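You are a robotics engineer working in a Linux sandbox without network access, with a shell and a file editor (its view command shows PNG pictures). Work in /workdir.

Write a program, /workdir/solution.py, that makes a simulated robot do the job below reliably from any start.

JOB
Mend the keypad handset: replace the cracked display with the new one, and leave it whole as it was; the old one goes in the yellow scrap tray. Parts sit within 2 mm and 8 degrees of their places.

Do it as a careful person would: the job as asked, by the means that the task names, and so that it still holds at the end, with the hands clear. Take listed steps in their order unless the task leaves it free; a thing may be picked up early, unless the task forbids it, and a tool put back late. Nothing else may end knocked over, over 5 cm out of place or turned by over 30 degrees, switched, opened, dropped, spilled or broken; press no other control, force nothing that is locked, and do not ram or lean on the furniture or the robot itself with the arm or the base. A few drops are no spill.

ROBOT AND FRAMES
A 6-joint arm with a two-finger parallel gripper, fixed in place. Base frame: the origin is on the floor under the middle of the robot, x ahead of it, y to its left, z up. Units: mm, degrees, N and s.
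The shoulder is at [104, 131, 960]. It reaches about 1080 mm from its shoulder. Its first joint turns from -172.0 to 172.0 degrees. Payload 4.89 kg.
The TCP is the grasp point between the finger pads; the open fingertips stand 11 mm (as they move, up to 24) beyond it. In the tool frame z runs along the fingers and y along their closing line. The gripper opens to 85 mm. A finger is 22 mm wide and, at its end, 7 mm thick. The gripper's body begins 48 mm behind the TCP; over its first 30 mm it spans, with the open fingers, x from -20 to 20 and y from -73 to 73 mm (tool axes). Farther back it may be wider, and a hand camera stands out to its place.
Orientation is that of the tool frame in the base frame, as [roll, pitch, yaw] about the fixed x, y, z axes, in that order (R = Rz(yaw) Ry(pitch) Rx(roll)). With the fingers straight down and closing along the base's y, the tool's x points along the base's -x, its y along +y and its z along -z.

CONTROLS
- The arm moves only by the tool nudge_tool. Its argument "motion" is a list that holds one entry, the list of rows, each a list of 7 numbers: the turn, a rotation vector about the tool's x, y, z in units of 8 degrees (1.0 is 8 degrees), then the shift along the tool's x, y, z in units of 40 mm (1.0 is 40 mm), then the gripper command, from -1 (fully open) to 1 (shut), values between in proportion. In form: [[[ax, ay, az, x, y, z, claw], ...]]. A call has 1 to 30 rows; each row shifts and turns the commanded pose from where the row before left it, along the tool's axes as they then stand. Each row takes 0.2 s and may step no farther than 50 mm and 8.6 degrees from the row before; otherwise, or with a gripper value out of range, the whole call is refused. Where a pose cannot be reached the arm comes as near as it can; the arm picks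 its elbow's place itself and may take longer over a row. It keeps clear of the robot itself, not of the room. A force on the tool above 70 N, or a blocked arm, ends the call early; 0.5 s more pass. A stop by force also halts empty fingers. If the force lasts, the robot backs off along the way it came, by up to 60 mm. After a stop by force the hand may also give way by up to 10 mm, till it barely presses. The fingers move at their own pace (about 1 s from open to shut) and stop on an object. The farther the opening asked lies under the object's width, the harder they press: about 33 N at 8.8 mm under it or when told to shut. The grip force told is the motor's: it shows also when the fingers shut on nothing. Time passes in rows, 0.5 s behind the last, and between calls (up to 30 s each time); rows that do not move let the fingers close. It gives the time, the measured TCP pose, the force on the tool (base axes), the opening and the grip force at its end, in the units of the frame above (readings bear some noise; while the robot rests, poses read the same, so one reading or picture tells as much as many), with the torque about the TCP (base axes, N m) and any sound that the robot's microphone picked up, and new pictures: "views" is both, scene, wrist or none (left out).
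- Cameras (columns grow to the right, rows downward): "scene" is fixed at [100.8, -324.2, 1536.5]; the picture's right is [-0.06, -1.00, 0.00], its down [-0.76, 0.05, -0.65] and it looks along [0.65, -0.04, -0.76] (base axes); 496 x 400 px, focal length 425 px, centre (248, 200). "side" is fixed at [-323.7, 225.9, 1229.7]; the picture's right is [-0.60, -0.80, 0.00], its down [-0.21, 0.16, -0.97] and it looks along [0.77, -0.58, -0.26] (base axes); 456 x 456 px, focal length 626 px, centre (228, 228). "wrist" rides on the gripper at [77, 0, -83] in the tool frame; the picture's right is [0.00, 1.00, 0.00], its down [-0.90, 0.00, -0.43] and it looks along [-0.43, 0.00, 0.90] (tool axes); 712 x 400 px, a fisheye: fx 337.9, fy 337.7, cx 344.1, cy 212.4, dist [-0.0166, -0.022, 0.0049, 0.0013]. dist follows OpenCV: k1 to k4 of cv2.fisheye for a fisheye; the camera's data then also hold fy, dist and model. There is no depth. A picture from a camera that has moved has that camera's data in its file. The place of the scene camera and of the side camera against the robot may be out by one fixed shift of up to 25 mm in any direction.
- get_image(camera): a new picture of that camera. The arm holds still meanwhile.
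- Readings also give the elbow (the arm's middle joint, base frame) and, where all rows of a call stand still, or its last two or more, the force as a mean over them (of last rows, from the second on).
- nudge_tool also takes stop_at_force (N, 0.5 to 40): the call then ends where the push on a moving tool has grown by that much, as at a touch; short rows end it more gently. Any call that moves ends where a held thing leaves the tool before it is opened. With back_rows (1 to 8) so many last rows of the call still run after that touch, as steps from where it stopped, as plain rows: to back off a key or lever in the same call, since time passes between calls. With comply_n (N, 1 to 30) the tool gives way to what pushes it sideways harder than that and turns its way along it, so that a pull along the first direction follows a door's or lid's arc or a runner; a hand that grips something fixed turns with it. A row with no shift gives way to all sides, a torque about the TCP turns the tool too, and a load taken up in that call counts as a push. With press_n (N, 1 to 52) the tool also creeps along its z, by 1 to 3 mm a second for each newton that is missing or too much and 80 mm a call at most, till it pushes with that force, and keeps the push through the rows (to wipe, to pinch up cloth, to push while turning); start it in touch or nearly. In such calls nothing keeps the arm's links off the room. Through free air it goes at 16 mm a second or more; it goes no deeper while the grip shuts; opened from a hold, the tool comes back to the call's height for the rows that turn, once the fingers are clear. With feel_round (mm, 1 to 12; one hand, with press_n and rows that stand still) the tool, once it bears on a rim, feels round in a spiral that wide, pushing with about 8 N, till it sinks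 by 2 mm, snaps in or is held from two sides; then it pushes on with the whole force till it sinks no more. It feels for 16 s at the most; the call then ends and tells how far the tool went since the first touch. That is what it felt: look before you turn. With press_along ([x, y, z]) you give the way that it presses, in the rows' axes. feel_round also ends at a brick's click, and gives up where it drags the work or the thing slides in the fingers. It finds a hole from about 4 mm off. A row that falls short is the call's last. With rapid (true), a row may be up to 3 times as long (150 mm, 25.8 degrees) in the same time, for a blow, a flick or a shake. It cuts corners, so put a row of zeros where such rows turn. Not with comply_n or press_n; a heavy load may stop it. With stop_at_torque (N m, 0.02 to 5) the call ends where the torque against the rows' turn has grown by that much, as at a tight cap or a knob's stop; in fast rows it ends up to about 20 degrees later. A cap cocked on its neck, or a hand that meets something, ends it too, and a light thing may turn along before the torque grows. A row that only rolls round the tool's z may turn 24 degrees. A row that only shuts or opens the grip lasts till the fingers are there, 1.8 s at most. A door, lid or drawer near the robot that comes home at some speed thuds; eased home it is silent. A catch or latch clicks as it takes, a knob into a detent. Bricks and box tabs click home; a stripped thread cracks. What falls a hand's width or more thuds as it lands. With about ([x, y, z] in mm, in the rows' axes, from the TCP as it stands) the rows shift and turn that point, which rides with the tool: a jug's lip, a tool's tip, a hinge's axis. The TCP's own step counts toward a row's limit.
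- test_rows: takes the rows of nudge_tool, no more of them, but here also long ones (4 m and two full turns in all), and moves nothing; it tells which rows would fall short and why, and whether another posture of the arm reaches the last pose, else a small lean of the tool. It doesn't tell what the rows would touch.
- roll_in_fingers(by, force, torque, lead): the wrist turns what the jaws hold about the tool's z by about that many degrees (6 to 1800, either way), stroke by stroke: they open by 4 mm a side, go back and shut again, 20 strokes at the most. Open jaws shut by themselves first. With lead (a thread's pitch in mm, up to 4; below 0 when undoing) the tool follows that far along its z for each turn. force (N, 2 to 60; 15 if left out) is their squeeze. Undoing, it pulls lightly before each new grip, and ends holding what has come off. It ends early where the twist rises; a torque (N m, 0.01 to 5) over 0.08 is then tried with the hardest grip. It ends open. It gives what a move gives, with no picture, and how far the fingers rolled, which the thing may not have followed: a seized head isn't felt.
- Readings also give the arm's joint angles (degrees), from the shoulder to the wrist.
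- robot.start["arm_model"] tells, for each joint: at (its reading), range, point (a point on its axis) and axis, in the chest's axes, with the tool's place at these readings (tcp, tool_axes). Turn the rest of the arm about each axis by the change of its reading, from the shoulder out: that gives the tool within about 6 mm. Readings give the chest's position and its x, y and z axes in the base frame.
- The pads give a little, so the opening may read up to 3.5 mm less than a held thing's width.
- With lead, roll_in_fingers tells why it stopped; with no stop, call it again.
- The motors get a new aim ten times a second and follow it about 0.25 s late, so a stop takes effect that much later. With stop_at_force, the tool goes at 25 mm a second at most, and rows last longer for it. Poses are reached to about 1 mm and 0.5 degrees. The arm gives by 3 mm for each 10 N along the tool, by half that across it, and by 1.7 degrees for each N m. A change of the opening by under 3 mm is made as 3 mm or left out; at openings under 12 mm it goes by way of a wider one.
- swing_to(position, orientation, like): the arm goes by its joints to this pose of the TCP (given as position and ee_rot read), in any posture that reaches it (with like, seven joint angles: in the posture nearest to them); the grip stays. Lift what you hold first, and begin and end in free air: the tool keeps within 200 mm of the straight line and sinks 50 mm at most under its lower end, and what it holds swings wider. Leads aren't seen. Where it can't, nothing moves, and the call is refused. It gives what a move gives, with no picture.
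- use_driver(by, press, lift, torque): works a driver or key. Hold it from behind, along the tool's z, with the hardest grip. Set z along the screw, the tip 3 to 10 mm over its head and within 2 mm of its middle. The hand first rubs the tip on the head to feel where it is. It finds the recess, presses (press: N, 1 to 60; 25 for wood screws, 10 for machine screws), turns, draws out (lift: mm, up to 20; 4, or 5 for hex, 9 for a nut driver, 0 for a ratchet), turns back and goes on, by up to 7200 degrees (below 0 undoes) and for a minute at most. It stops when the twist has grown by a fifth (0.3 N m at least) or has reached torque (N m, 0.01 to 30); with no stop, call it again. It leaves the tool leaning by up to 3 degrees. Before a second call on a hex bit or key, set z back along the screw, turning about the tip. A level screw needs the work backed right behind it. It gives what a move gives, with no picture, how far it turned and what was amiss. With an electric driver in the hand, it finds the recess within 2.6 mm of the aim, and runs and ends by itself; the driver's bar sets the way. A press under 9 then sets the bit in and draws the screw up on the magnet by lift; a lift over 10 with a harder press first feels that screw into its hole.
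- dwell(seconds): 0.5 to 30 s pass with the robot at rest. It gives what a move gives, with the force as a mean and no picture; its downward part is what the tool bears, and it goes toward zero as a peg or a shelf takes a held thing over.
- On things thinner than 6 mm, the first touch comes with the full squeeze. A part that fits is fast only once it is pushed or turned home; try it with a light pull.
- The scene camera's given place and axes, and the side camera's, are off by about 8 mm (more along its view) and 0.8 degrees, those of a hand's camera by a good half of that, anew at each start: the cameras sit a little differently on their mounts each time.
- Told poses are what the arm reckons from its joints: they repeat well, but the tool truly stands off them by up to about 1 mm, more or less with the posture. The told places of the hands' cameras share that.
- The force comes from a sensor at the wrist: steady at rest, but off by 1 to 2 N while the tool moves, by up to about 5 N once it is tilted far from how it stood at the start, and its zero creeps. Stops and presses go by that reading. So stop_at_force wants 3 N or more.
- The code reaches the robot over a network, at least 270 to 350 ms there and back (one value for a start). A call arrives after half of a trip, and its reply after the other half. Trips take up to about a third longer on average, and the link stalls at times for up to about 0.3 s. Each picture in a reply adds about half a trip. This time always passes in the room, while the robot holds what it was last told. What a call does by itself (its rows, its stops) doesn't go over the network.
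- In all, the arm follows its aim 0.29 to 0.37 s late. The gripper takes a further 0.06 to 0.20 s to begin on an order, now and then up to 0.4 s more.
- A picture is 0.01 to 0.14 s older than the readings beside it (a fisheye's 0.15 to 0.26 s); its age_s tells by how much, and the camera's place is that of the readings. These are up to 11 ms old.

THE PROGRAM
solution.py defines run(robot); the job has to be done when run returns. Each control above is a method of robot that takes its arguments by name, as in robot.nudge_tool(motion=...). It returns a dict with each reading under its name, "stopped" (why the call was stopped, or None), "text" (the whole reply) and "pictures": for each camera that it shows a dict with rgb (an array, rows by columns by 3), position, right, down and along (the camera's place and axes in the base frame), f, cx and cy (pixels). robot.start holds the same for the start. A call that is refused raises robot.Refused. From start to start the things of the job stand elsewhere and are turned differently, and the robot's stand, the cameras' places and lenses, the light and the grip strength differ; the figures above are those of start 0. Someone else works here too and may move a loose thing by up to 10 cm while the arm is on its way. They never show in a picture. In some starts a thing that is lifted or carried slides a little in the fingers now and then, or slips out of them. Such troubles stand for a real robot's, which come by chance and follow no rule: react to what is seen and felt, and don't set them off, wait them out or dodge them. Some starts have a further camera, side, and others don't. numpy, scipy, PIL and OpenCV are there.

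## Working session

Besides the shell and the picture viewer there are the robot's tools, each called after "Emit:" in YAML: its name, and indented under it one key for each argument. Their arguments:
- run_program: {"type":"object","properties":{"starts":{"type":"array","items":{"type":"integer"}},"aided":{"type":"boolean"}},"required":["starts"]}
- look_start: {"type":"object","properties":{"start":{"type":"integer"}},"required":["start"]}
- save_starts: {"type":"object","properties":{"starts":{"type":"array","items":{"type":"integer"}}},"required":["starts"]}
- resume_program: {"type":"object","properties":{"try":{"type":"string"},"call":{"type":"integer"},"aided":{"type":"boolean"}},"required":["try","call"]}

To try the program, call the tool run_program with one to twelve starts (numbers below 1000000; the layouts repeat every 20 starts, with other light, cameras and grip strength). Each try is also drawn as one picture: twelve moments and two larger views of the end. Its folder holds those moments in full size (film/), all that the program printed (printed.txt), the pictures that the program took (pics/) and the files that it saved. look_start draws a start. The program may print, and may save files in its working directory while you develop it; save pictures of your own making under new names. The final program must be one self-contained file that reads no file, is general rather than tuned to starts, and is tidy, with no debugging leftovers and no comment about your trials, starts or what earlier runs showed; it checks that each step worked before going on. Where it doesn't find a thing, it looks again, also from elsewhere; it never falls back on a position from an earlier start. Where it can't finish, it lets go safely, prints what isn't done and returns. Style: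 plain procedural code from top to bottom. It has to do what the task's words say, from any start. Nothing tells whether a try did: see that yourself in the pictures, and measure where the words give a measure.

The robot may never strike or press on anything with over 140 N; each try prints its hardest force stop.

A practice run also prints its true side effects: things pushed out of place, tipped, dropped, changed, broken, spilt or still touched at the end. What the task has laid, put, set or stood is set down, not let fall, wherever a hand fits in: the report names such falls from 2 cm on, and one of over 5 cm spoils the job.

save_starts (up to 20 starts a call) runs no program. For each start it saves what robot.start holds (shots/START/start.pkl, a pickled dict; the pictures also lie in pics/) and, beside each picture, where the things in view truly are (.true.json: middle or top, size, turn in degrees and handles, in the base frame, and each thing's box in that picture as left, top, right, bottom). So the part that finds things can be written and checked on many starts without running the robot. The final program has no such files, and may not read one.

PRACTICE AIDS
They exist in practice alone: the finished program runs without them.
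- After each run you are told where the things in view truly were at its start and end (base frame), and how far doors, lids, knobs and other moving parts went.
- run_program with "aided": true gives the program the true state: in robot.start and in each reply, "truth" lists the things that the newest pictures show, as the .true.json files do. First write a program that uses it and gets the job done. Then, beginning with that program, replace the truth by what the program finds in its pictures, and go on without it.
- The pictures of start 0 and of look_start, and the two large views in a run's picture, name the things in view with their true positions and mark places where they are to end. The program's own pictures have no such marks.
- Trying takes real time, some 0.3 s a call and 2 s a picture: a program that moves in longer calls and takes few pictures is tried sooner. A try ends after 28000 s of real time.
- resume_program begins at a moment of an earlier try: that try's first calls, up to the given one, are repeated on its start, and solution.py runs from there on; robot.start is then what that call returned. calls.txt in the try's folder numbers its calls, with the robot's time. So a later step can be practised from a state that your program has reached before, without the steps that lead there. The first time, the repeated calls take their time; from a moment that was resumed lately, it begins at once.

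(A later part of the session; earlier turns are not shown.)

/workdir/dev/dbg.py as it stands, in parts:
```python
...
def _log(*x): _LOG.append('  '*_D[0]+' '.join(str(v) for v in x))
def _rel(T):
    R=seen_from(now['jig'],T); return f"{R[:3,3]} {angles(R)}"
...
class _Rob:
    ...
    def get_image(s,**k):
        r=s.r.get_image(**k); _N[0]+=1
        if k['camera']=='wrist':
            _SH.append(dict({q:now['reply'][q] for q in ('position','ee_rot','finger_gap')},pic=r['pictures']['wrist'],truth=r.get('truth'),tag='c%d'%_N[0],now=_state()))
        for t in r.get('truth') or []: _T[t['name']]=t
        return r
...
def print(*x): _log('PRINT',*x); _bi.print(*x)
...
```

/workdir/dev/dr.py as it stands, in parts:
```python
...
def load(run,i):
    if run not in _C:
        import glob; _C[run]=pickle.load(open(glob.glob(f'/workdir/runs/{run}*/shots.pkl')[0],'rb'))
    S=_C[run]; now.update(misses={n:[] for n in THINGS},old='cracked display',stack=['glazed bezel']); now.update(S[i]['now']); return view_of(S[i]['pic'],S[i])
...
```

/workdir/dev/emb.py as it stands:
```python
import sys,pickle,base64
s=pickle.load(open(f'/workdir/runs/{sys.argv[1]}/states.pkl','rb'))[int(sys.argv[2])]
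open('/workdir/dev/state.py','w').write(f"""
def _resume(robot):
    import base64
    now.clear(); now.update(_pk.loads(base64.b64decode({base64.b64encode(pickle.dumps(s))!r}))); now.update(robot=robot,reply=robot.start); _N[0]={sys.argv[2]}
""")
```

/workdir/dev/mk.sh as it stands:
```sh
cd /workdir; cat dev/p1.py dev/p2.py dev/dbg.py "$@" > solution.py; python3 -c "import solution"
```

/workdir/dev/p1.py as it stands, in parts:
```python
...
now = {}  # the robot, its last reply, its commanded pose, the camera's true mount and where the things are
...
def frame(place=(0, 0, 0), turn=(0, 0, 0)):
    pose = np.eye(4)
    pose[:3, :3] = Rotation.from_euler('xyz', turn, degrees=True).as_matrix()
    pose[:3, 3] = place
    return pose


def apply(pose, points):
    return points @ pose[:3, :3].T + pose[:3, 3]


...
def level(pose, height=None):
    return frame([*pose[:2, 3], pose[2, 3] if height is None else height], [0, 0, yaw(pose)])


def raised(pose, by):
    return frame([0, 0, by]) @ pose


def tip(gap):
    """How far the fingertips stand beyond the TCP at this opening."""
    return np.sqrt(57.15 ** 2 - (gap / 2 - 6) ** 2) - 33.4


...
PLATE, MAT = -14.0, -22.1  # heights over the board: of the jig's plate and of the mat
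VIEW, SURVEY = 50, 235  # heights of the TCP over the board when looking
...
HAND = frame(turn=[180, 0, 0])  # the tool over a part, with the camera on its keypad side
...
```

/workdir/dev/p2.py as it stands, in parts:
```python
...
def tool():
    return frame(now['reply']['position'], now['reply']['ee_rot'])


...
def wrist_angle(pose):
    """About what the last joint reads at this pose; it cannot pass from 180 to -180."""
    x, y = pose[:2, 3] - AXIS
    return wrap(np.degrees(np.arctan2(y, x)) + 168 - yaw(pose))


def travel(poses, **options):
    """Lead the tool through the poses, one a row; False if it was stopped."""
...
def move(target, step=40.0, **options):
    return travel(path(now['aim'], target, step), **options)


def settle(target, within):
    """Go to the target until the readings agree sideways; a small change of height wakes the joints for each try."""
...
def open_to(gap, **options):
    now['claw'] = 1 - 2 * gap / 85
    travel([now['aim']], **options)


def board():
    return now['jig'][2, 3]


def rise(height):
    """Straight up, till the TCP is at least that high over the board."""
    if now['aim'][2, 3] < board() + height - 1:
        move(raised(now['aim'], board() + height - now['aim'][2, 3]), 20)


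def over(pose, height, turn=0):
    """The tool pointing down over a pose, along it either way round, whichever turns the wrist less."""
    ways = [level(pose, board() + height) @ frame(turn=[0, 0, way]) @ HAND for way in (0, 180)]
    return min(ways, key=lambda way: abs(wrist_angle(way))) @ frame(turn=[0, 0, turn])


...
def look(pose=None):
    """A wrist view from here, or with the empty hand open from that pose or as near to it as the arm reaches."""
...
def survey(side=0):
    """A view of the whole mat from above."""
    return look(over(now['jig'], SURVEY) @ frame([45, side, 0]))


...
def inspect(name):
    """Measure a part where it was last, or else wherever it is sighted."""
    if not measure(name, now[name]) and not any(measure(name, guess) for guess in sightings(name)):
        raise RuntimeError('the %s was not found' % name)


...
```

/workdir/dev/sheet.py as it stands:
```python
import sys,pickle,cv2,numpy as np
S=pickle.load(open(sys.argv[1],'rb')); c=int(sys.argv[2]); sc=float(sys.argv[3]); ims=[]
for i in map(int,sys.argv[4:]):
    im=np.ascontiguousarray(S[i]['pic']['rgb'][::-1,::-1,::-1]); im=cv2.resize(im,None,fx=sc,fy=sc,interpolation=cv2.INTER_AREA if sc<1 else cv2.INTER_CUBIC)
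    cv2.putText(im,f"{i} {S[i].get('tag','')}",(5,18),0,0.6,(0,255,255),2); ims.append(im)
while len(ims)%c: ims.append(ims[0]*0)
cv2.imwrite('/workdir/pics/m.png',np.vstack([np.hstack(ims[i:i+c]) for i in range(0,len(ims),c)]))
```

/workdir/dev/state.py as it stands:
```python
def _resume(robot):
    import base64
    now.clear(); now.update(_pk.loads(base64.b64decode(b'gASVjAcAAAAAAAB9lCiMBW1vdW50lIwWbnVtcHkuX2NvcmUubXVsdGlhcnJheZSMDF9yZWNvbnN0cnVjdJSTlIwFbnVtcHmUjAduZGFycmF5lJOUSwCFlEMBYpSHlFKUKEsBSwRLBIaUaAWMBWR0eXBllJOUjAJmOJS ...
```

View /workdir/pics/m.png

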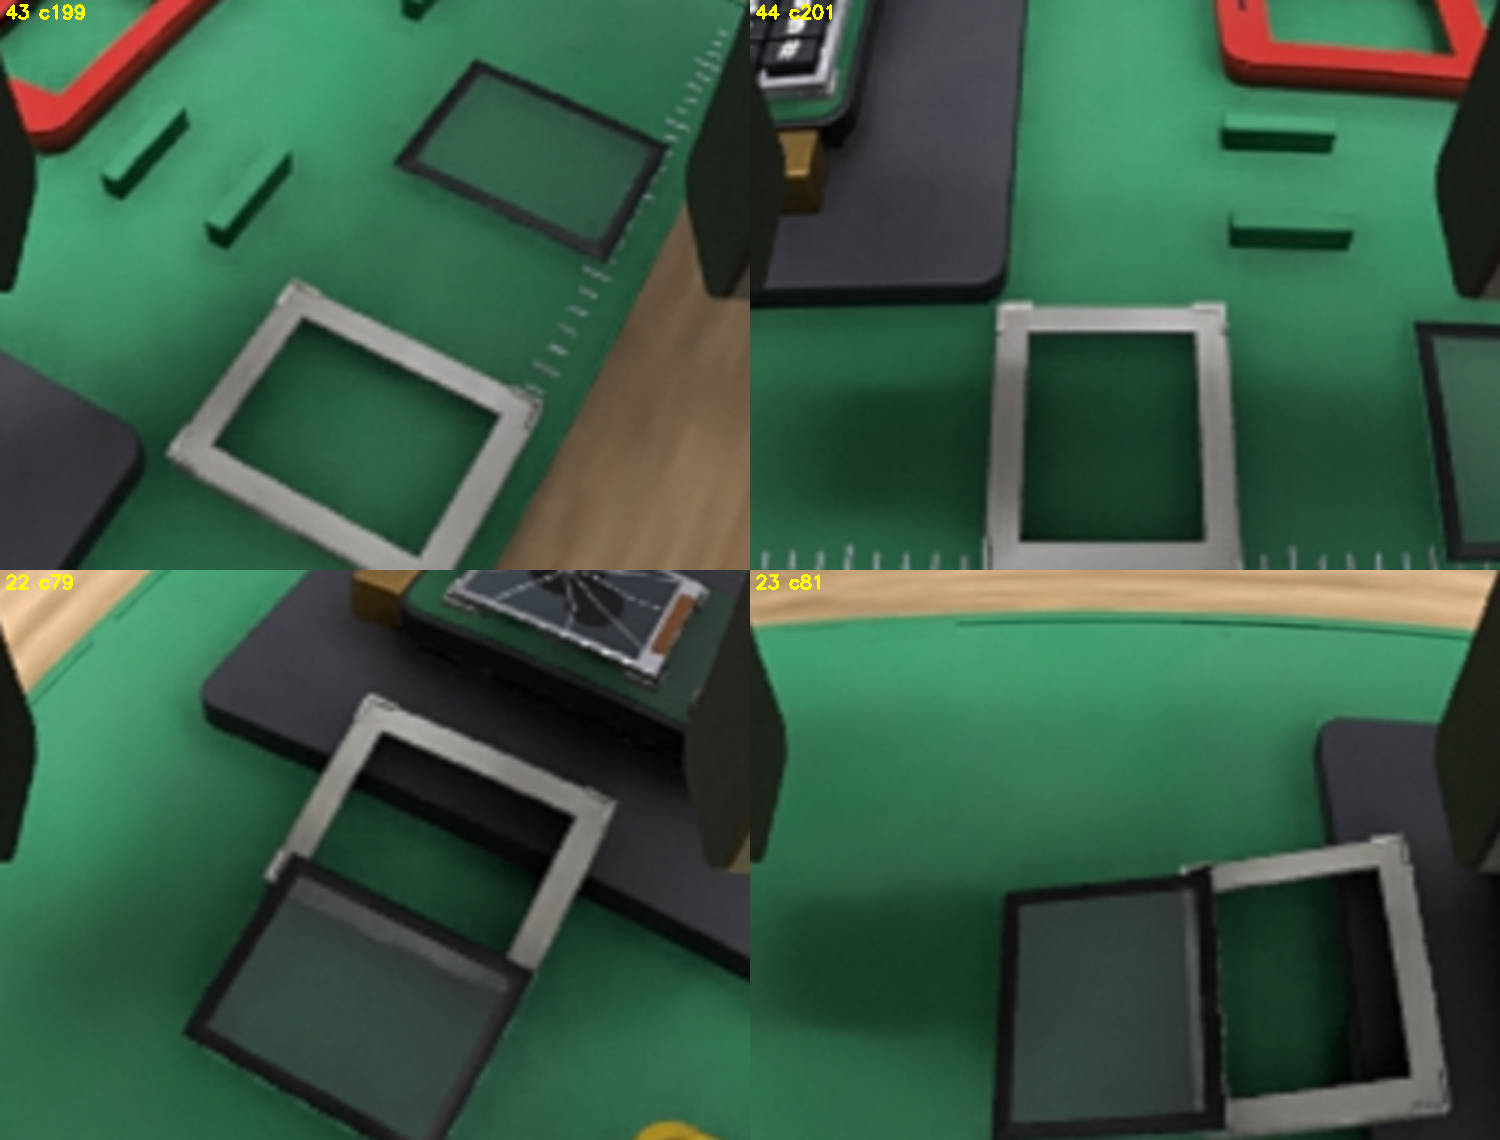

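```bash
cd /workdir; python3 dev/emb.py 020_start24 232; cat > dev/x5.py <<'EOF'

def _say(tag):
    r=now['reply']; g=r['finger_gap']
    _log('   ',tag,'tipz %.2f'%(r['position'][2]-tip(g)-board()-MAT),'aim-z %.2f'%(now['aim'][2,3]-r['position'][2]),'F',r['contact_force'],'gap',g,r['grasp_force'],r['ee_rot'][:2],(r['stopped'] or '')[:30])
def _try(turn,pre,h,sq,**opt):
    inspect('window')
    W=38.4 if turn==0 else 48.4
    p=level(now['window'],board()+MAT)@frame(turn=[0,0,turn])
    hands=[p@frame([0,0,h+tip(W)],[0,0,a])@HAND for a in (0,180)]
    t=min(hands,key=lambda x:abs(wrist_angle(x)))
    _log('TRY turn',turn,'pre',pre,'h',h,'sq',sq,opt)
    move(raised(t,25)); open_to(W+pre); settle(raised(t,6),0.3); move(t,1.5); travel([now['aim']]*2); _say('down')
    open_to(W-sq,**opt); _say('shut'); travel([now['aim']]*2); _say('rest')
    move(raised(now['aim'],7),1.5); _say('up')
    ok=now['reply']['grasp_force']>2.5
    _log('   RESULT',ok)
    if ok:
        move(raised(t,0.6),1.5)
    open_to(W+9); rise(VIEW)
def _exp(robot):
    _resume(robot)
    for a in [(0,9,0.2,4.5),(0,4,0.2,2),(0,4,-0.6,2),(0,4,-1.8,2),(0,4,-1.8,4.5),(0,4,-4,4.5),(90,4,0.1,2),(90,4,-1.5,3),(0,4,0.1,9)]:
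        _try(*a)
    _try(0,6,0,4,press_n=5)
EOF
sh dev/mk.sh dev/state.py dev/x5.py
```

```text
(no output)
```

Emit:
resume_program:
  try: "020_start24"
  call: 232

```text
start 24: the program ran to its end; ended at 730 s after 184 calls; force stops 0; side effects: none; picture: runs/021_start24/film.png
truly, at the start (base frame, mm): rubber keypad middle [635.0, -544.0, 769.0], turned 180.0 degrees; new display middle [525.0, -518.0, 752.0], turned -177.0 degrees; white display bezel middle [635.0, -596.0, 768.0], turned 180.0 degrees; clear display window middle [635.0, -596.0, 771.0], turned 180.0 degrees; red front cover middle [635.0, -573.0, 769.0], turned 180.0 degrees; cracked display middle [635.0, -596.0, 767.0], turned 180.0 degrees; scrap top [790.0, -498.0, 747.0], turned 180.0 degrees; red phone middle [-10.0, -751.0, 807.0], turned 180.0 degrees; blue phone middle [-88.0, -751.0, 807.0], turned -180.0 degrees
truly, at the end (base frame, mm): rubber keypad middle [635.0, -545.0, 769.0], turned -180.0 degrees; new display middle [635.0, -596.0, 767.0], turned 180.0 degrees; white display bezel middle [635.0, -596.0, 768.0], turned -180.0 degrees; clear display window middle [485.0, -461.0, 744.0], turned 178.0 degrees; red front cover middle [480.0, -572.0, 747.0], turned -90.0 degrees; cracked display middle [789.0, -498.0, 749.0], turned 180.0 degrees; scrap top [790.0, -498.0, 747.0], turned -180.0 degrees; green parts mat middle [635.0, -563.0, 745.0], turned -180.0 degrees; clamped keypad handset middle [635.0, -573.0, 755.0], turned -180.0 degrees; yellow scrap tray middle [790.0, -498.0, 752.0], turned -180.0 degrees; keypad handset leaflet middle [648.0, -845.0, 873.0], turned 174.0 degrees
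```

```bash
cd /workdir; grep -v "measure\|#" runs/021_start24/log.txt | cut -c1-150
```

```text
TRY turn 0 pre 9 h 0.2 sq 4.5 {}
    down tipz 1.13 aim-z 0.30 F [0.4, 0.9, 0.3] gap 47.2 0.0 [179.7, -0.2] 
    shut tipz 2.21 aim-z -2.50 F [-1.4, 1.7, 8.7] gap 33.9 0.2 [179.8, -0.1] 
    rest tipz 2.21 aim-z -2.50 F [-1.2, 1.2, 8.7] gap 33.9 0.6 [179.8, -0.1] 
    up tipz 5.91 aim-z 0.80 F [0.5, 0.4, 0.0] gap 33.9 0.0 [179.7, -0.2] 
   RESULT False
TRY turn 0 pre 4 h 0.2 sq 2 {}
    down tipz 0.38 aim-z 0.40 F [0.4, 1.2, 1.7] gap 42.9 0.1 [179.7, -0.1] 
    shut tipz 0.88 aim-z -0.80 F [-1.0, 1.0, 4.0] gap 37.4 2.1 [179.6, -0.1] 
    rest tipz 0.88 aim-z -0.80 F [-0.5, 1.0, 3.7] gap 37.4 1.8 [179.6, -0.1] 
    up tipz 6.36 aim-z 0.60 F [-0.7, 0.8, 1.0] gap 36.3 0.1 [179.6, -0.1] 
   RESULT False
TRY turn 0 pre 4 h -0.6 sq 2 {}
    down tipz 0.07 aim-z -0.20 F [0.5, 0.1, 3.5] gap 42.1 0.3 [179.7, -0.1] 
    shut tipz 0.18 aim-z -0.90 F [-1.8, 1.4, 5.1] gap 37.4 3.9 [179.7, -0.1] 
    rest tipz 0.18 aim-z -0.90 F [-1.4, 1.2, 5.1] gap 37.4 3.3 [179.7, -0.1] 
    up tipz 5.52 aim-z 0.00 F [0.4, 1.2, 1.1] gap 35.9 0.0 [179.7, -0.1] stopped in row 5: the held thi
   RESULT False
TRY turn 0 pre 4 h -1.8 sq 2 {}
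    down tipz 0.33 aim-z -1.60 F [0.2, 1.3, 4.3] gap 42.5 0.1 [180.0, 0.0] 
    shut tipz 1.66 aim-z -3.70 F [-0.1, 1.6, 8.1] gap 36.3 2.2 [-179.9, 0.1] 
    rest tipz 1.66 aim-z -3.70 F [0.2, 1.3, 7.9] gap 36.3 2.4 [180.0, 0.1] 
    up tipz 4.43 aim-z 0.00 F [0.0, 1.0, -0.2] gap 35.1 0.1 [180.0, 0.0] stopped in row 5: the held thi
   RESULT False
TRY turn 0 pre 4 h -1.8 sq 4.5 {}
    down tipz 0.13 aim-z -1.40 F [0.3, 0.7, 2.3] gap 42.5 0.1 [-180.0, 0.0] 
    shut tipz 1.79 aim-z -4.00 F [0.5, 2.4, 9.9] gap 34.7 3.2 [-180.0, 0.1] 
    rest tipz 1.79 aim-z -4.00 F [0.5, 1.9, 9.9] gap 34.7 3.8 [-180.0, 0.1] 
    up tipz 4.27 aim-z 0.00 F [0.2, 0.5, 0.1] gap 33.5 0.1 [-180.0, 0.0] stopped in row 5: the held thi
   RESULT False
TRY turn 0 pre 4 h -4 sq 4.5 {}
    down tipz 0.03 aim-z -3.50 F [-0.2, 2.2, 9.9] gap 42.5 1.2 [180.0, 0.1] 
    shut tipz 1.30 aim-z -5.50 F [0.3, 1.9, 12.6] gap 36.7 8.1 [-179.6, 0.2] 
    rest tipz 1.30 aim-z -5.50 F [0.5, 1.1, 12.7] gap 36.7 8.4 [-179.6, 0.3] 
    up tipz 2.37 aim-z 0.00 F [1.0, 0.2, 1.0] gap 33.5 0.1 [-179.9, 0.1] stopped in row 5: the held thi
   RESULT False
TRY turn 90 pre 4 h 0.1 sq 2 {}
    down tipz 0.92 aim-z -0.13 F [1.0, 0.5, 1.1] gap 52.3 0.0 [179.9, 0.1] 
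    shut tipz 1.67 aim-z -1.83 F [0.3, 0.7, 4.3] gap 46.8 0.5 [179.9, 0.1] 
    rest tipz 1.67 aim-z -1.83 F [0.3, 0.8, 4.1] gap 46.8 1.0 [179.9, 0.1] 
    up tipz 6.60 aim-z 0.17 F [0.2, 0.0, 0.0] gap 46.4 0.0 [-180.0, 0.1] 
   RESULT False
TRY turn 90 pre 4 h -1.5 sq 3 {}
    down tipz 0.12 aim-z -0.93 F [0.2, 0.2, 1.4] gap 52.3 0.1 [179.9, 0.0] 
    shut tipz 1.57 aim-z -3.33 F [0.3, -1.1, 7.0] gap 46.8 2.7 [179.8, 0.1] 
    rest tipz 1.50 aim-z -3.33 F [0.4, -0.3, 6.9] gap 46.4 2.1 [179.7, 0.1] 
    up tipz 4.28 aim-z 0.00 F [0.9, 0.2, -0.3] gap 45.6 0.1 [179.8, 0.1] stopped in row 5: the held thi
   RESULT False
TRY turn 0 pre 4 h 0.1 sq 9 {}
    down tipz 0.83 aim-z -0.20 F [-0.5, 1.0, -0.4] gap 42.5 0.0 [179.9, 0.1] 
    shut tipz 2.17 aim-z -2.90 F [-0.9, 1.9, 6.2] gap 30.0 1.2 [179.9, 0.1] 
    rest tipz 2.17 aim-z -2.90 F [-0.5, 1.6, 6.2] gap 30.0 1.1 [179.9, 0.1] 
    up tipz 6.33 aim-z -0.10 F [0.7, 0.8, -0.5] gap 29.6 0.1 [179.9, 0.1] 
   RESULT False
TRY turn 0 pre 6 h 0 sq 4 {'press_n': 5}
    down tipz 0.95 aim-z -0.20 F [1.1, 0.8, 0.0] gap 44.1 0.0 [179.8, 0.1] 
    shut tipz 2.24 aim-z -2.80 F [-0.7, 1.2, 6.2] gap 33.1 1.5 [-179.8, 0.0] 
    rest tipz 2.24 aim-z -2.80 F [-0.6, 0.9, 6.1] gap 33.1 2.1 [-179.9, 0.0] 
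    up tipz 6.17 aim-z 0.50 F [0.0, 0.7, -0.2] gap 35.5 0.1 [-179.8, -0.1] 
   RESULT False
END calls 416 pics 20 t 729.8 real 420 cpu 6
```

```bash
cd /workdir; cat > dev/x5.py <<'EOF'

def _low():
    r=now['reply']; g=r['finger_gap']
    return apply(tool(),np.array([[x,y*g/2,tip(g)] for x in(-11,11) for y in(-1,1)]))[:,2].min()-board()-MAT
def _say(tag):
    r=now['reply']; g=r['finger_gap']
    _log('   ',tag,'tipz %.2f'%_low(),'aim-z %.2f'%(now['aim'][2,3]-r['position'][2]),'F',r['contact_force'],'gap',g,r['grasp_force'],r['ee_rot'][:2],(r['stopped'] or '')[:30])
def _try(pitch,pre,h,sq,**opt):
    inspect('window'); _log('AT',_rel(now['window']))
    W=38.4
    p=level(now['window'],board()+MAT)
    p=min([p@frame(turn=[0,0,a]) for a in (0,180)],key=lambda x:abs(wrist_angle(x@HAND)))
    t=p@frame([0,0,h],[0,-pitch,0])@frame([11,0,tip(W)])@HAND
    _log('TRY pitch',pitch,'pre',pre,'h',h,'sq',sq,opt)
    move(raised(t,25)); open_to(W+pre); settle(raised(t,6),0.3); move(t,1.0,stop_at_force=3); travel([now['aim']]*2); _say('down'); look()
    open_to(W-sq,**opt); _say('shut')
    move(raised(now['aim'],7),1.5); _say('up'); look()
    ok=now['reply']['grasp_force']>2.5
    _log('   RESULT',ok)
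    if ok:
        move(raised(t,0.6),1.5,stop_at_force=3)
    open_to(W+9); rise(VIEW)
def _exp(robot):
    _resume(robot)
    for a in [(15,4,-1,3),(30,4,-1,3),(45,4,-1,3),(55,4,-1,3)]:
        _try(*a)
    inspect('window'); _log('AT',_rel(now['window']))
    p=level(now['window'],board()+MAT)
    p=min([p@frame(turn=[0,0,a]) for a in (0,180)],key=lambda x:abs(wrist_angle(x@HAND)))
    t=p@frame([0,0,1.6+tip(20)])@HAND
    move(raised(t,10)); open_to(20); move(raised(t,-3),1,stop_at_force=3); travel([now['aim']]*2); _say('press')
    move(now['jig']@frame([-15,0,0])@np.linalg.inv(now['jig'])@now['aim'],2); _say('dragged')
    inspect('window'); _log('AT',_rel(now['window']), now['jig'][:3,3])
    p=level(now['window'],board()+MAT)
    p=min([p@frame(turn=[0,0,a]) for a in (0,180)],key=lambda x:abs(wrist_angle(x@HAND)))
    t=p@frame([0,0,tip(42)],[0,0,0])@HAND
    move(raised(t,10)); open_to(42); move(raised(t,-3),1,stop_at_force=3); move(raised(now['aim'],0.3)); travel([now['aim']]*2); _say('cage')
    move(now['jig']@frame([0,-20,0])@np.linalg.inv(now['jig'])@now['aim'],2); _say('pushed')
    inspect('window'); _log('AT',_rel(now['window']), now['jig'][:3,3])
    # table height beside the mat
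    t=over(now['jig']@frame([175,60,0]),MAT+tip(40))
    move(raised(t,30)); open_to(40); move(raised(t,-8),1,stop_at_force=3); _say('table'); rise(VIEW); survey()
EOF
sh dev/mk.sh dev/state.py dev/x5.py
```

```text
(no output)
```

Emit:
resume_program:
  try: "020_start24"
  call: 232

```text
start 24: the program ran to its end; ended at 651 s after 132 calls; force stops 0; side effects: none; picture: runs/022_start24/film.png
truly, at the start (base frame, mm): rubber keypad middle [635.0, -544.0, 769.0], turned 180.0 degrees; new display middle [525.0, -518.0, 752.0], turned -177.0 degrees; white display bezel middle [635.0, -596.0, 768.0], turned 180.0 degrees; clear display window middle [635.0, -596.0, 771.0], turned 180.0 degrees; red front cover middle [635.0, -573.0, 769.0], turned 180.0 degrees; cracked display middle [635.0, -596.0, 767.0], turned 180.0 degrees; scrap top [790.0, -498.0, 747.0], turned 180.0 degrees; red phone middle [-10.0, -751.0, 807.0], turned 180.0 degrees; blue phone middle [-88.0, -751.0, 807.0], turned -180.0 degrees
truly, at the end (base frame, mm): rubber keypad middle [635.0, -544.0, 769.0], turned -180.0 degrees; new display middle [635.0, -596.0, 767.0], turned 180.0 degrees; white display bezel middle [635.0, -596.0, 768.0], turned -180.0 degrees; clear display window middle [490.0, -461.0, 744.0], turned 179.0 degrees; red front cover middle [480.0, -572.0, 747.0], turned -90.0 degrees; cracked display middle [790.0, -498.0, 749.0], turned 180.0 degrees; scrap top [790.0, -498.0, 747.0], turned 180.0 degrees; clamped keypad handset middle [635.0, -573.0, 755.0], turned -180.0 degrees; green parts mat middle [635.0, -563.0, 745.0], turned 180.0 degrees; yellow scrap tray middle [790.0, -498.0, 752.0], turned 180.0 degrees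; keypad handset leaflet middle [648.0, -845.0, 873.0], turned 174.0 degrees
```

```bash
cd /workdir; grep -v "measure\|#" runs/022_start24/log.txt | cut -c1-150
```

```text
AT [112.37 151.72 -22.1 ] [ 0.    0.   -0.62]
TRY pitch 15 pre 4 h -1 sq 3 {}
    down tipz 0.25 aim-z -0.10 F [-0.4, 0.9, 0.8] gap 42.9 0.1 [179.7, -15.1] 
    shut tipz 0.38 aim-z -0.80 F [-0.7, 0.8, 2.6] gap 38.2 5.5 [179.7, -15.1] 
    up tipz 6.38 aim-z 0.20 F [0.7, 0.8, 0.9] gap 38.2 5.3 [179.7, -15.1] 
   RESULT True
AT [112.18 151.81 -22.1 ] [ 0.    0.   -0.43]
TRY pitch 30 pre 4 h -1 sq 3 {}
    down tipz 0.18 aim-z 0.00 F [1.0, 1.7, 2.2] gap 42.9 0.0 [-180.0, -30.0] 
    shut tipz 0.15 aim-z -0.50 F [1.4, 1.0, 3.1] gap 38.2 8.8 [-180.0, -30.0] 
    up tipz 6.15 aim-z 0.50 F [1.4, 0.3, 1.5] gap 38.2 7.7 [-180.0, -30.0] 
   RESULT True
AT [111.39 152.12 -22.1 ] [ 0.    0.   -0.71]
TRY pitch 45 pre 4 h -1 sq 3 {}
    down tipz -0.07 aim-z -0.62 F [1.4, 1.7, 3.1] gap 42.5 0.2 [-179.9, -44.7] 
    shut tipz -0.02 aim-z -1.02 F [2.0, -0.1, 2.9] gap 38.2 10.1 [180.0, -44.8] 
    up tipz 6.77 aim-z -0.82 F [1.4, 1.4, 0.8] gap 38.2 8.4 [180.0, -44.7] 
   RESULT True
AT [111.31 151.71 -22.1 ] [ 0.    0.   -0.62]
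TRY pitch 55 pre 4 h -1 sq 3 {}
    down tipz -0.01 aim-z -0.66 F [2.3, 1.5, 2.4] gap 42.9 0.0 [-179.7, -55.3] 
    shut tipz 0.09 aim-z -1.06 F [4.8, 0.2, 4.4] gap 38.2 8.3 [179.9, -55.3] 
    up tipz 5.51 aim-z 0.54 F [2.4, 1.4, 0.2] gap 38.2 7.8 [180.0, -55.3] 
   RESULT True
AT [112.19 151.89 -22.1 ] [ 0.    0.   -0.47]
    press tipz 2.32 aim-z 0.00 F [0.5, 0.4, 0.5] gap 19.5 0.0 [-179.8, -0.1] 
    dragged tipz 2.44 aim-z -0.10 F [0.8, 1.3, -0.1] gap 19.9 0.0 [-179.8, -0.1] 
AT [112.16 152.08 -22.1 ] [ 0.    0.   -0.46] [ 635.02 -572.8   765.3 ]
    cage tipz 0.33 aim-z 0.20 F [1.0, -0.2, 0.5] gap 42.1 0.0 [-179.9, 0.0] 
    pushed tipz 1.89 aim-z -1.40 F [-2.6, 0.4, 4.2] gap 42.9 2.9 [-179.5, 0.0] 
AT [111.89 145.48 -22.1 ] [ 0.  0. -1.] [ 635.02 -572.8   765.3 ]
    table tipz -2.93 aim-z 0.00 F [0.6, -0.1, 0.9] gap 41.0 0.0 [179.9, -0.1] stopped in row 5: the force on
END calls 364 pics 23 t 650.8 real 285 cpu 4
```

```bash
cd /workdir; sed -n 14,52p runs/020_start22/log.txt | cut -c1-190; sed -n 88,104p runs/020_start22/calls.txt | cut -c1-200; python3 - <<'EOF'
import pickle
S=pickle.load(open('/workdir/runs/020_start22/shots.pkl','rb'))
print([(i,s['tag']) for i,s in enumerate(S[:34])][14:])
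EOF
```

```text
  picked [-0.13  0.17 22.45]
  > set_down cover call 34 t 69.9
      #37 [614.0, -458.9, 765.7] [-179.9, 0.0, 179.9] F [0.0, 0.0, 0.2] gap 48.0 27.2 ['stopped in row 23']
    measure cover v12 [114.02  71.14 -22.1 ] [ 0.    0.   90.02] q [0.99 0.98]  jig [ 685.04 -572.92] 89.8
> put_aside glazed bezel call 44 t 92.2
  spot [ -5.  153.  -22.1] [0. 0. 0.]
    measure glazed bezel v15 [-0.09 -0.05 -0.1 ] [-0.36 -0.51 -0.03] q [0.89 0.95] rim [0.67 0.58 0.35 1.  ]  jig [ 684.98 -572.69] 89.8
  > pick glazed bezel call 50 t 103.5
      #65 [684.4, -596.2, 788.6] [179.6, 0.0, 89.9] F [-0.3, 0.1, 0.6] gap 41.2 27.5 []
  picked [ 0.42  0.38 23.52]
  > set_down glazed bezel call 66 t 127.7
      #69 [531.0, -577.9, 773.1] [-180.0, 0.0, 89.9] F [0.6, -0.2, 0.3] gap 38.4 16.9 ['stopped in row 8:']
  spot [ 90.  210.  -22.1] [ 0.  0. -0.]
      ERROR measure the window has left the bezel
    ERROR inspect the window has left the bezel
  ERROR put_aside the window has left the bezel
> put_aside cover call 78 t 149.9
    measure cover v20 [113.92  71.01 -22.1 ] [ 0.    0.   90.02] q [0.84 1.  ]  jig [ 684.55 -572.8 ] 89.8
> put_aside window call 82 t 159.3
  spot [115.  173.  -22.1] [ 0.  0. -0.]
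    measure window v23 [ 17.01 160.31 -22.47] [-14.74   0.17   0.43] q [0.95 0.97]  jig [ 684.71 -572.61] 89.8
  > pick window call 88 t 170.5
    any grip: blocked 0.0 (90, 0) [ -5.93 160.31   2.4 ] [ 0.17  0.   90.43]
      #93 [524.6, -578.7, 767.5] [-179.8, 0.1, -179.8] F [-0.3, 0.0, 0.2] gap 51.1 27.3 []
  picked [ 0.25  0.62 24.85]
  > set_down window call 94 t 188.7
      #97 [512.2, -457.2, 767.5] [-180.0, 0.0, 179.9] F [-0.2, 0.3, 0.5] gap 51.1 27.7 ['stopped in row 14']
    measure window v25 NOT SEEN at [115.56 173.08 -22.43] [0.   0.   0.13] 
    measure window v28 [ 44.48 200.54 -23.18] [-10.22   0.85  95.4 ] q [0.93 0.91]  jig [ 672.36 -549.44] 84.5
  spot [105.  212.  -22.1] [ 0.  0. -0.]
    measure window v31 [ 44.66 199.73 -23.46] [-9.88  1.13 95.25] q [0.94 0.92]  jig [ 671.97 -549.39] 84.5
  > pick window call 116 t 239.9
    any grip: blocked 0.0 (90, 0) [ 21.62 200.12   1.41] [   1.13    0.   -174.75]
      #123 [474.4, -508.6, 766.5] [178.9, 0.2, 89.6] F [-0.6, 0.4, 0.3] gap 48.4 13.8 []
  picked [-0.17  0.35 23.24]
  > set_down window call 124 t 260.3
      #127 [471.4, -425.2, 766.5] [-179.7, 0.3, -5.4] F [0.2, 0.5, 0.9] gap 48.4 13.6 ['stopped in row 13']
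    measure window v33 [127.84 210.97 -27.1 ] [ 0.    0.   -0.09] q [0.93 0.93]  jig [ 671.97 -549.39] 84.5
> put_aside bezel call 134 t 278.4
88 170.8 s get_image
89 177.9 s nudge_tool
90 179.6 s nudge_tool
91 181.9 s nudge_tool
92 184.5 s nudge_tool
93 186.8 s nudge_tool
94 188.7 s nudge_tool
95 190.3 s nudge_tool
96 193.5 s nudge_tool
97 197.1 s nudge_tool
98 198.6 s nudge_tool
99 200.4 s nudge_tool
100 201.8 s nudge_tool
101 206.6 s nudge_tool
102 207.0 s get_image
103 209.8 s nudge_tool
104 210.1 s get_image
[(14, 'c48'), (15, 'c50'), (16, 'c74'), (17, 'c76'), (18, 'c78'), (19, 'c80'), (20, 'c82'), (21, 'c84'), (22, 'c86'), (23, 'c88'), (24, 'c102'), (25, 'c104'), (26, 'c106'), (27, 'c108'), (28, 'c110'), (29, 'c112'), (30, 'c114'), (31, 'c116'), (32, 'c132'), (33, 'c134')]
```

```bash
cd /workdir; python3 dev/sheet.py runs/020_start22/shots.pkl 2 1 21 23 24 26 28 33
```

```text
(no output)
```

View /workdir/pics/m.png

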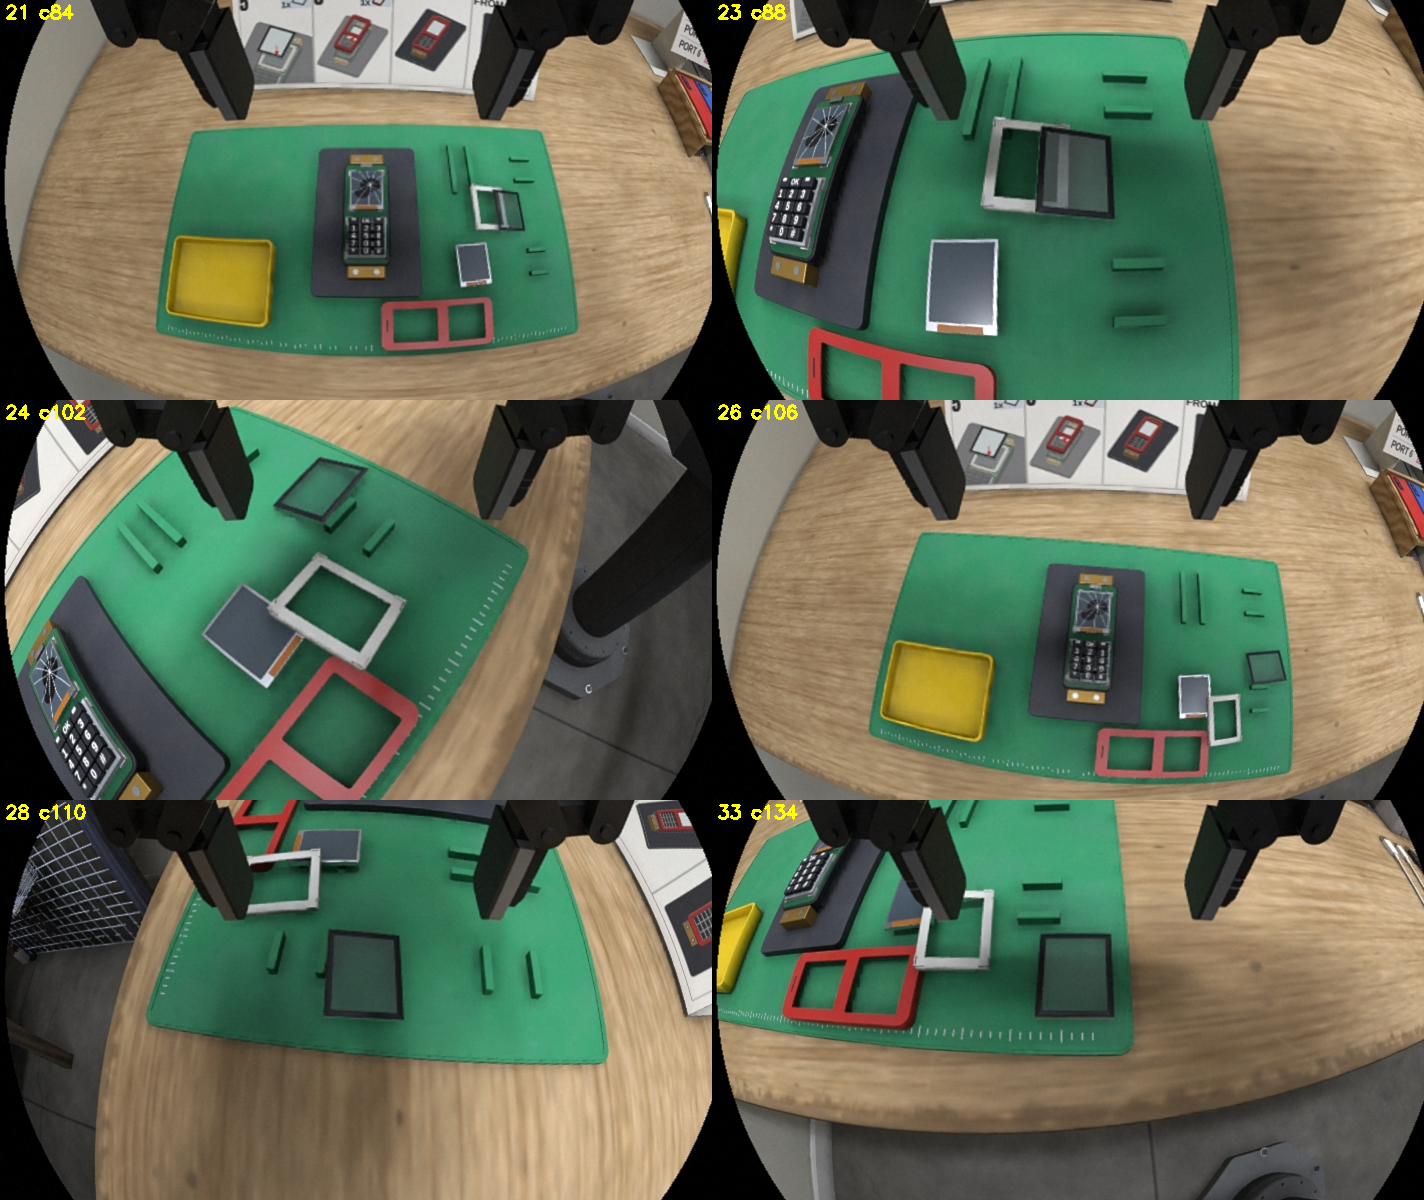

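```bash
cd /workdir; cat > solution.py <<'EOF'
def run(robot):
    robot.get_image(camera='wrist'); robot.get_image(camera='scene')
EOF
```

```text
(no output)
```

Emit:
resume_program:
  try: "020_start22"
  call: 95

```text
start 22: the program ran to its end; ended at 192 s after 2 calls; force stops 0; side effects: kp bezel is still touched; picture: runs/023_start22/film.png
truly, at the start (base frame, mm): rubber keypad middle [685.0, -544.0, 769.0], turned 180.0 degrees; new display middle [575.0, -518.0, 752.0], turned -177.0 degrees; white display bezel middle [685.0, -596.0, 768.0], turned 180.0 degrees; clear display window middle [685.0, -596.0, 771.0], turned 180.0 degrees; red front cover middle [685.0, -573.0, 769.0], turned 180.0 degrees; cracked display middle [685.0, -596.0, 767.0], turned 180.0 degrees; scrap top [840.0, -498.0, 747.0], turned 180.0 degrees; red phone middle [40.0, -751.0, 807.0], turned 180.0 degrees
truly, at the end (base frame, mm): rubber keypad middle [685.0, -544.0, 769.0], turned -180.0 degrees; new display middle [575.0, -518.0, 752.0], turned -177.0 degrees; white display bezel middle [549.0, -578.0, 764.0], turned -179.0 degrees; clear display window middle [519.0, -578.0, 756.0], turned -179.0 degrees; red front cover middle [614.0, -459.0, 747.0], turned -90.0 degrees; cracked display middle [685.0, -596.0, 767.0], turned -180.0 degrees; scrap top [840.0, -498.0, 747.0], turned 180.0 degrees; green parts mat middle [685.0, -563.0, 745.0], turned -180.0 degrees; clamped keypad handset middle [685.0, -573.0, 755.0], turned -180.0 degrees; keypad handset leaflet middle [651.0, -852.0, 873.0], turned 178.0 degrees; yellow scrap tray middle [840.0, -498.0, 752.0], turned 180.0 degrees
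```

Emit:
resume_program:
  try: "020_start22"
  call: 97

```text
start 22: the program ran to its end; ended at 198 s after 2 calls; force stops 0; side effects: kp bezel is still touched; picture: runs/024_start22/film.png
truly, at the start (base frame, mm): rubber keypad middle [685.0, -544.0, 769.0], turned 180.0 degrees; new display middle [575.0, -518.0, 752.0], turned -177.0 degrees; white display bezel middle [685.0, -596.0, 768.0], turned 180.0 degrees; clear display window middle [685.0, -596.0, 771.0], turned 180.0 degrees; red front cover middle [685.0, -573.0, 769.0], turned 180.0 degrees; cracked display middle [685.0, -596.0, 767.0], turned 180.0 degrees; scrap top [840.0, -498.0, 747.0], turned 180.0 degrees; red phone middle [40.0, -751.0, 807.0], turned 180.0 degrees
truly, at the end (base frame, mm): rubber keypad middle [675.0, -521.0, 769.0], turned 175.0 degrees; new display middle [567.0, -485.0, 755.0], turned 178.0 degrees; white display bezel middle [537.0, -457.0, 751.0], turned -180.0 degrees; clear display window middle [475.0, -509.0, 748.0], turned -90.0 degrees; red front cover middle [612.0, -429.0, 747.0], turned -95.0 degrees; cracked display middle [671.0, -573.0, 767.0], turned 175.0 degrees; scrap top [834.0, -489.0, 747.0], turned 175.0 degrees; green parts mat middle [673.0, -538.0, 745.0], turned 174.0 degrees; clamped keypad handset middle [673.0, -550.0, 755.0], turned 175.0 degrees; yellow scrap tray middle [834.0, -489.0, 752.0], turned 175.0 degrees; keypad handset leaflet middle [651.0, -852.0, 873.0], turned 178.0 degrees
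```

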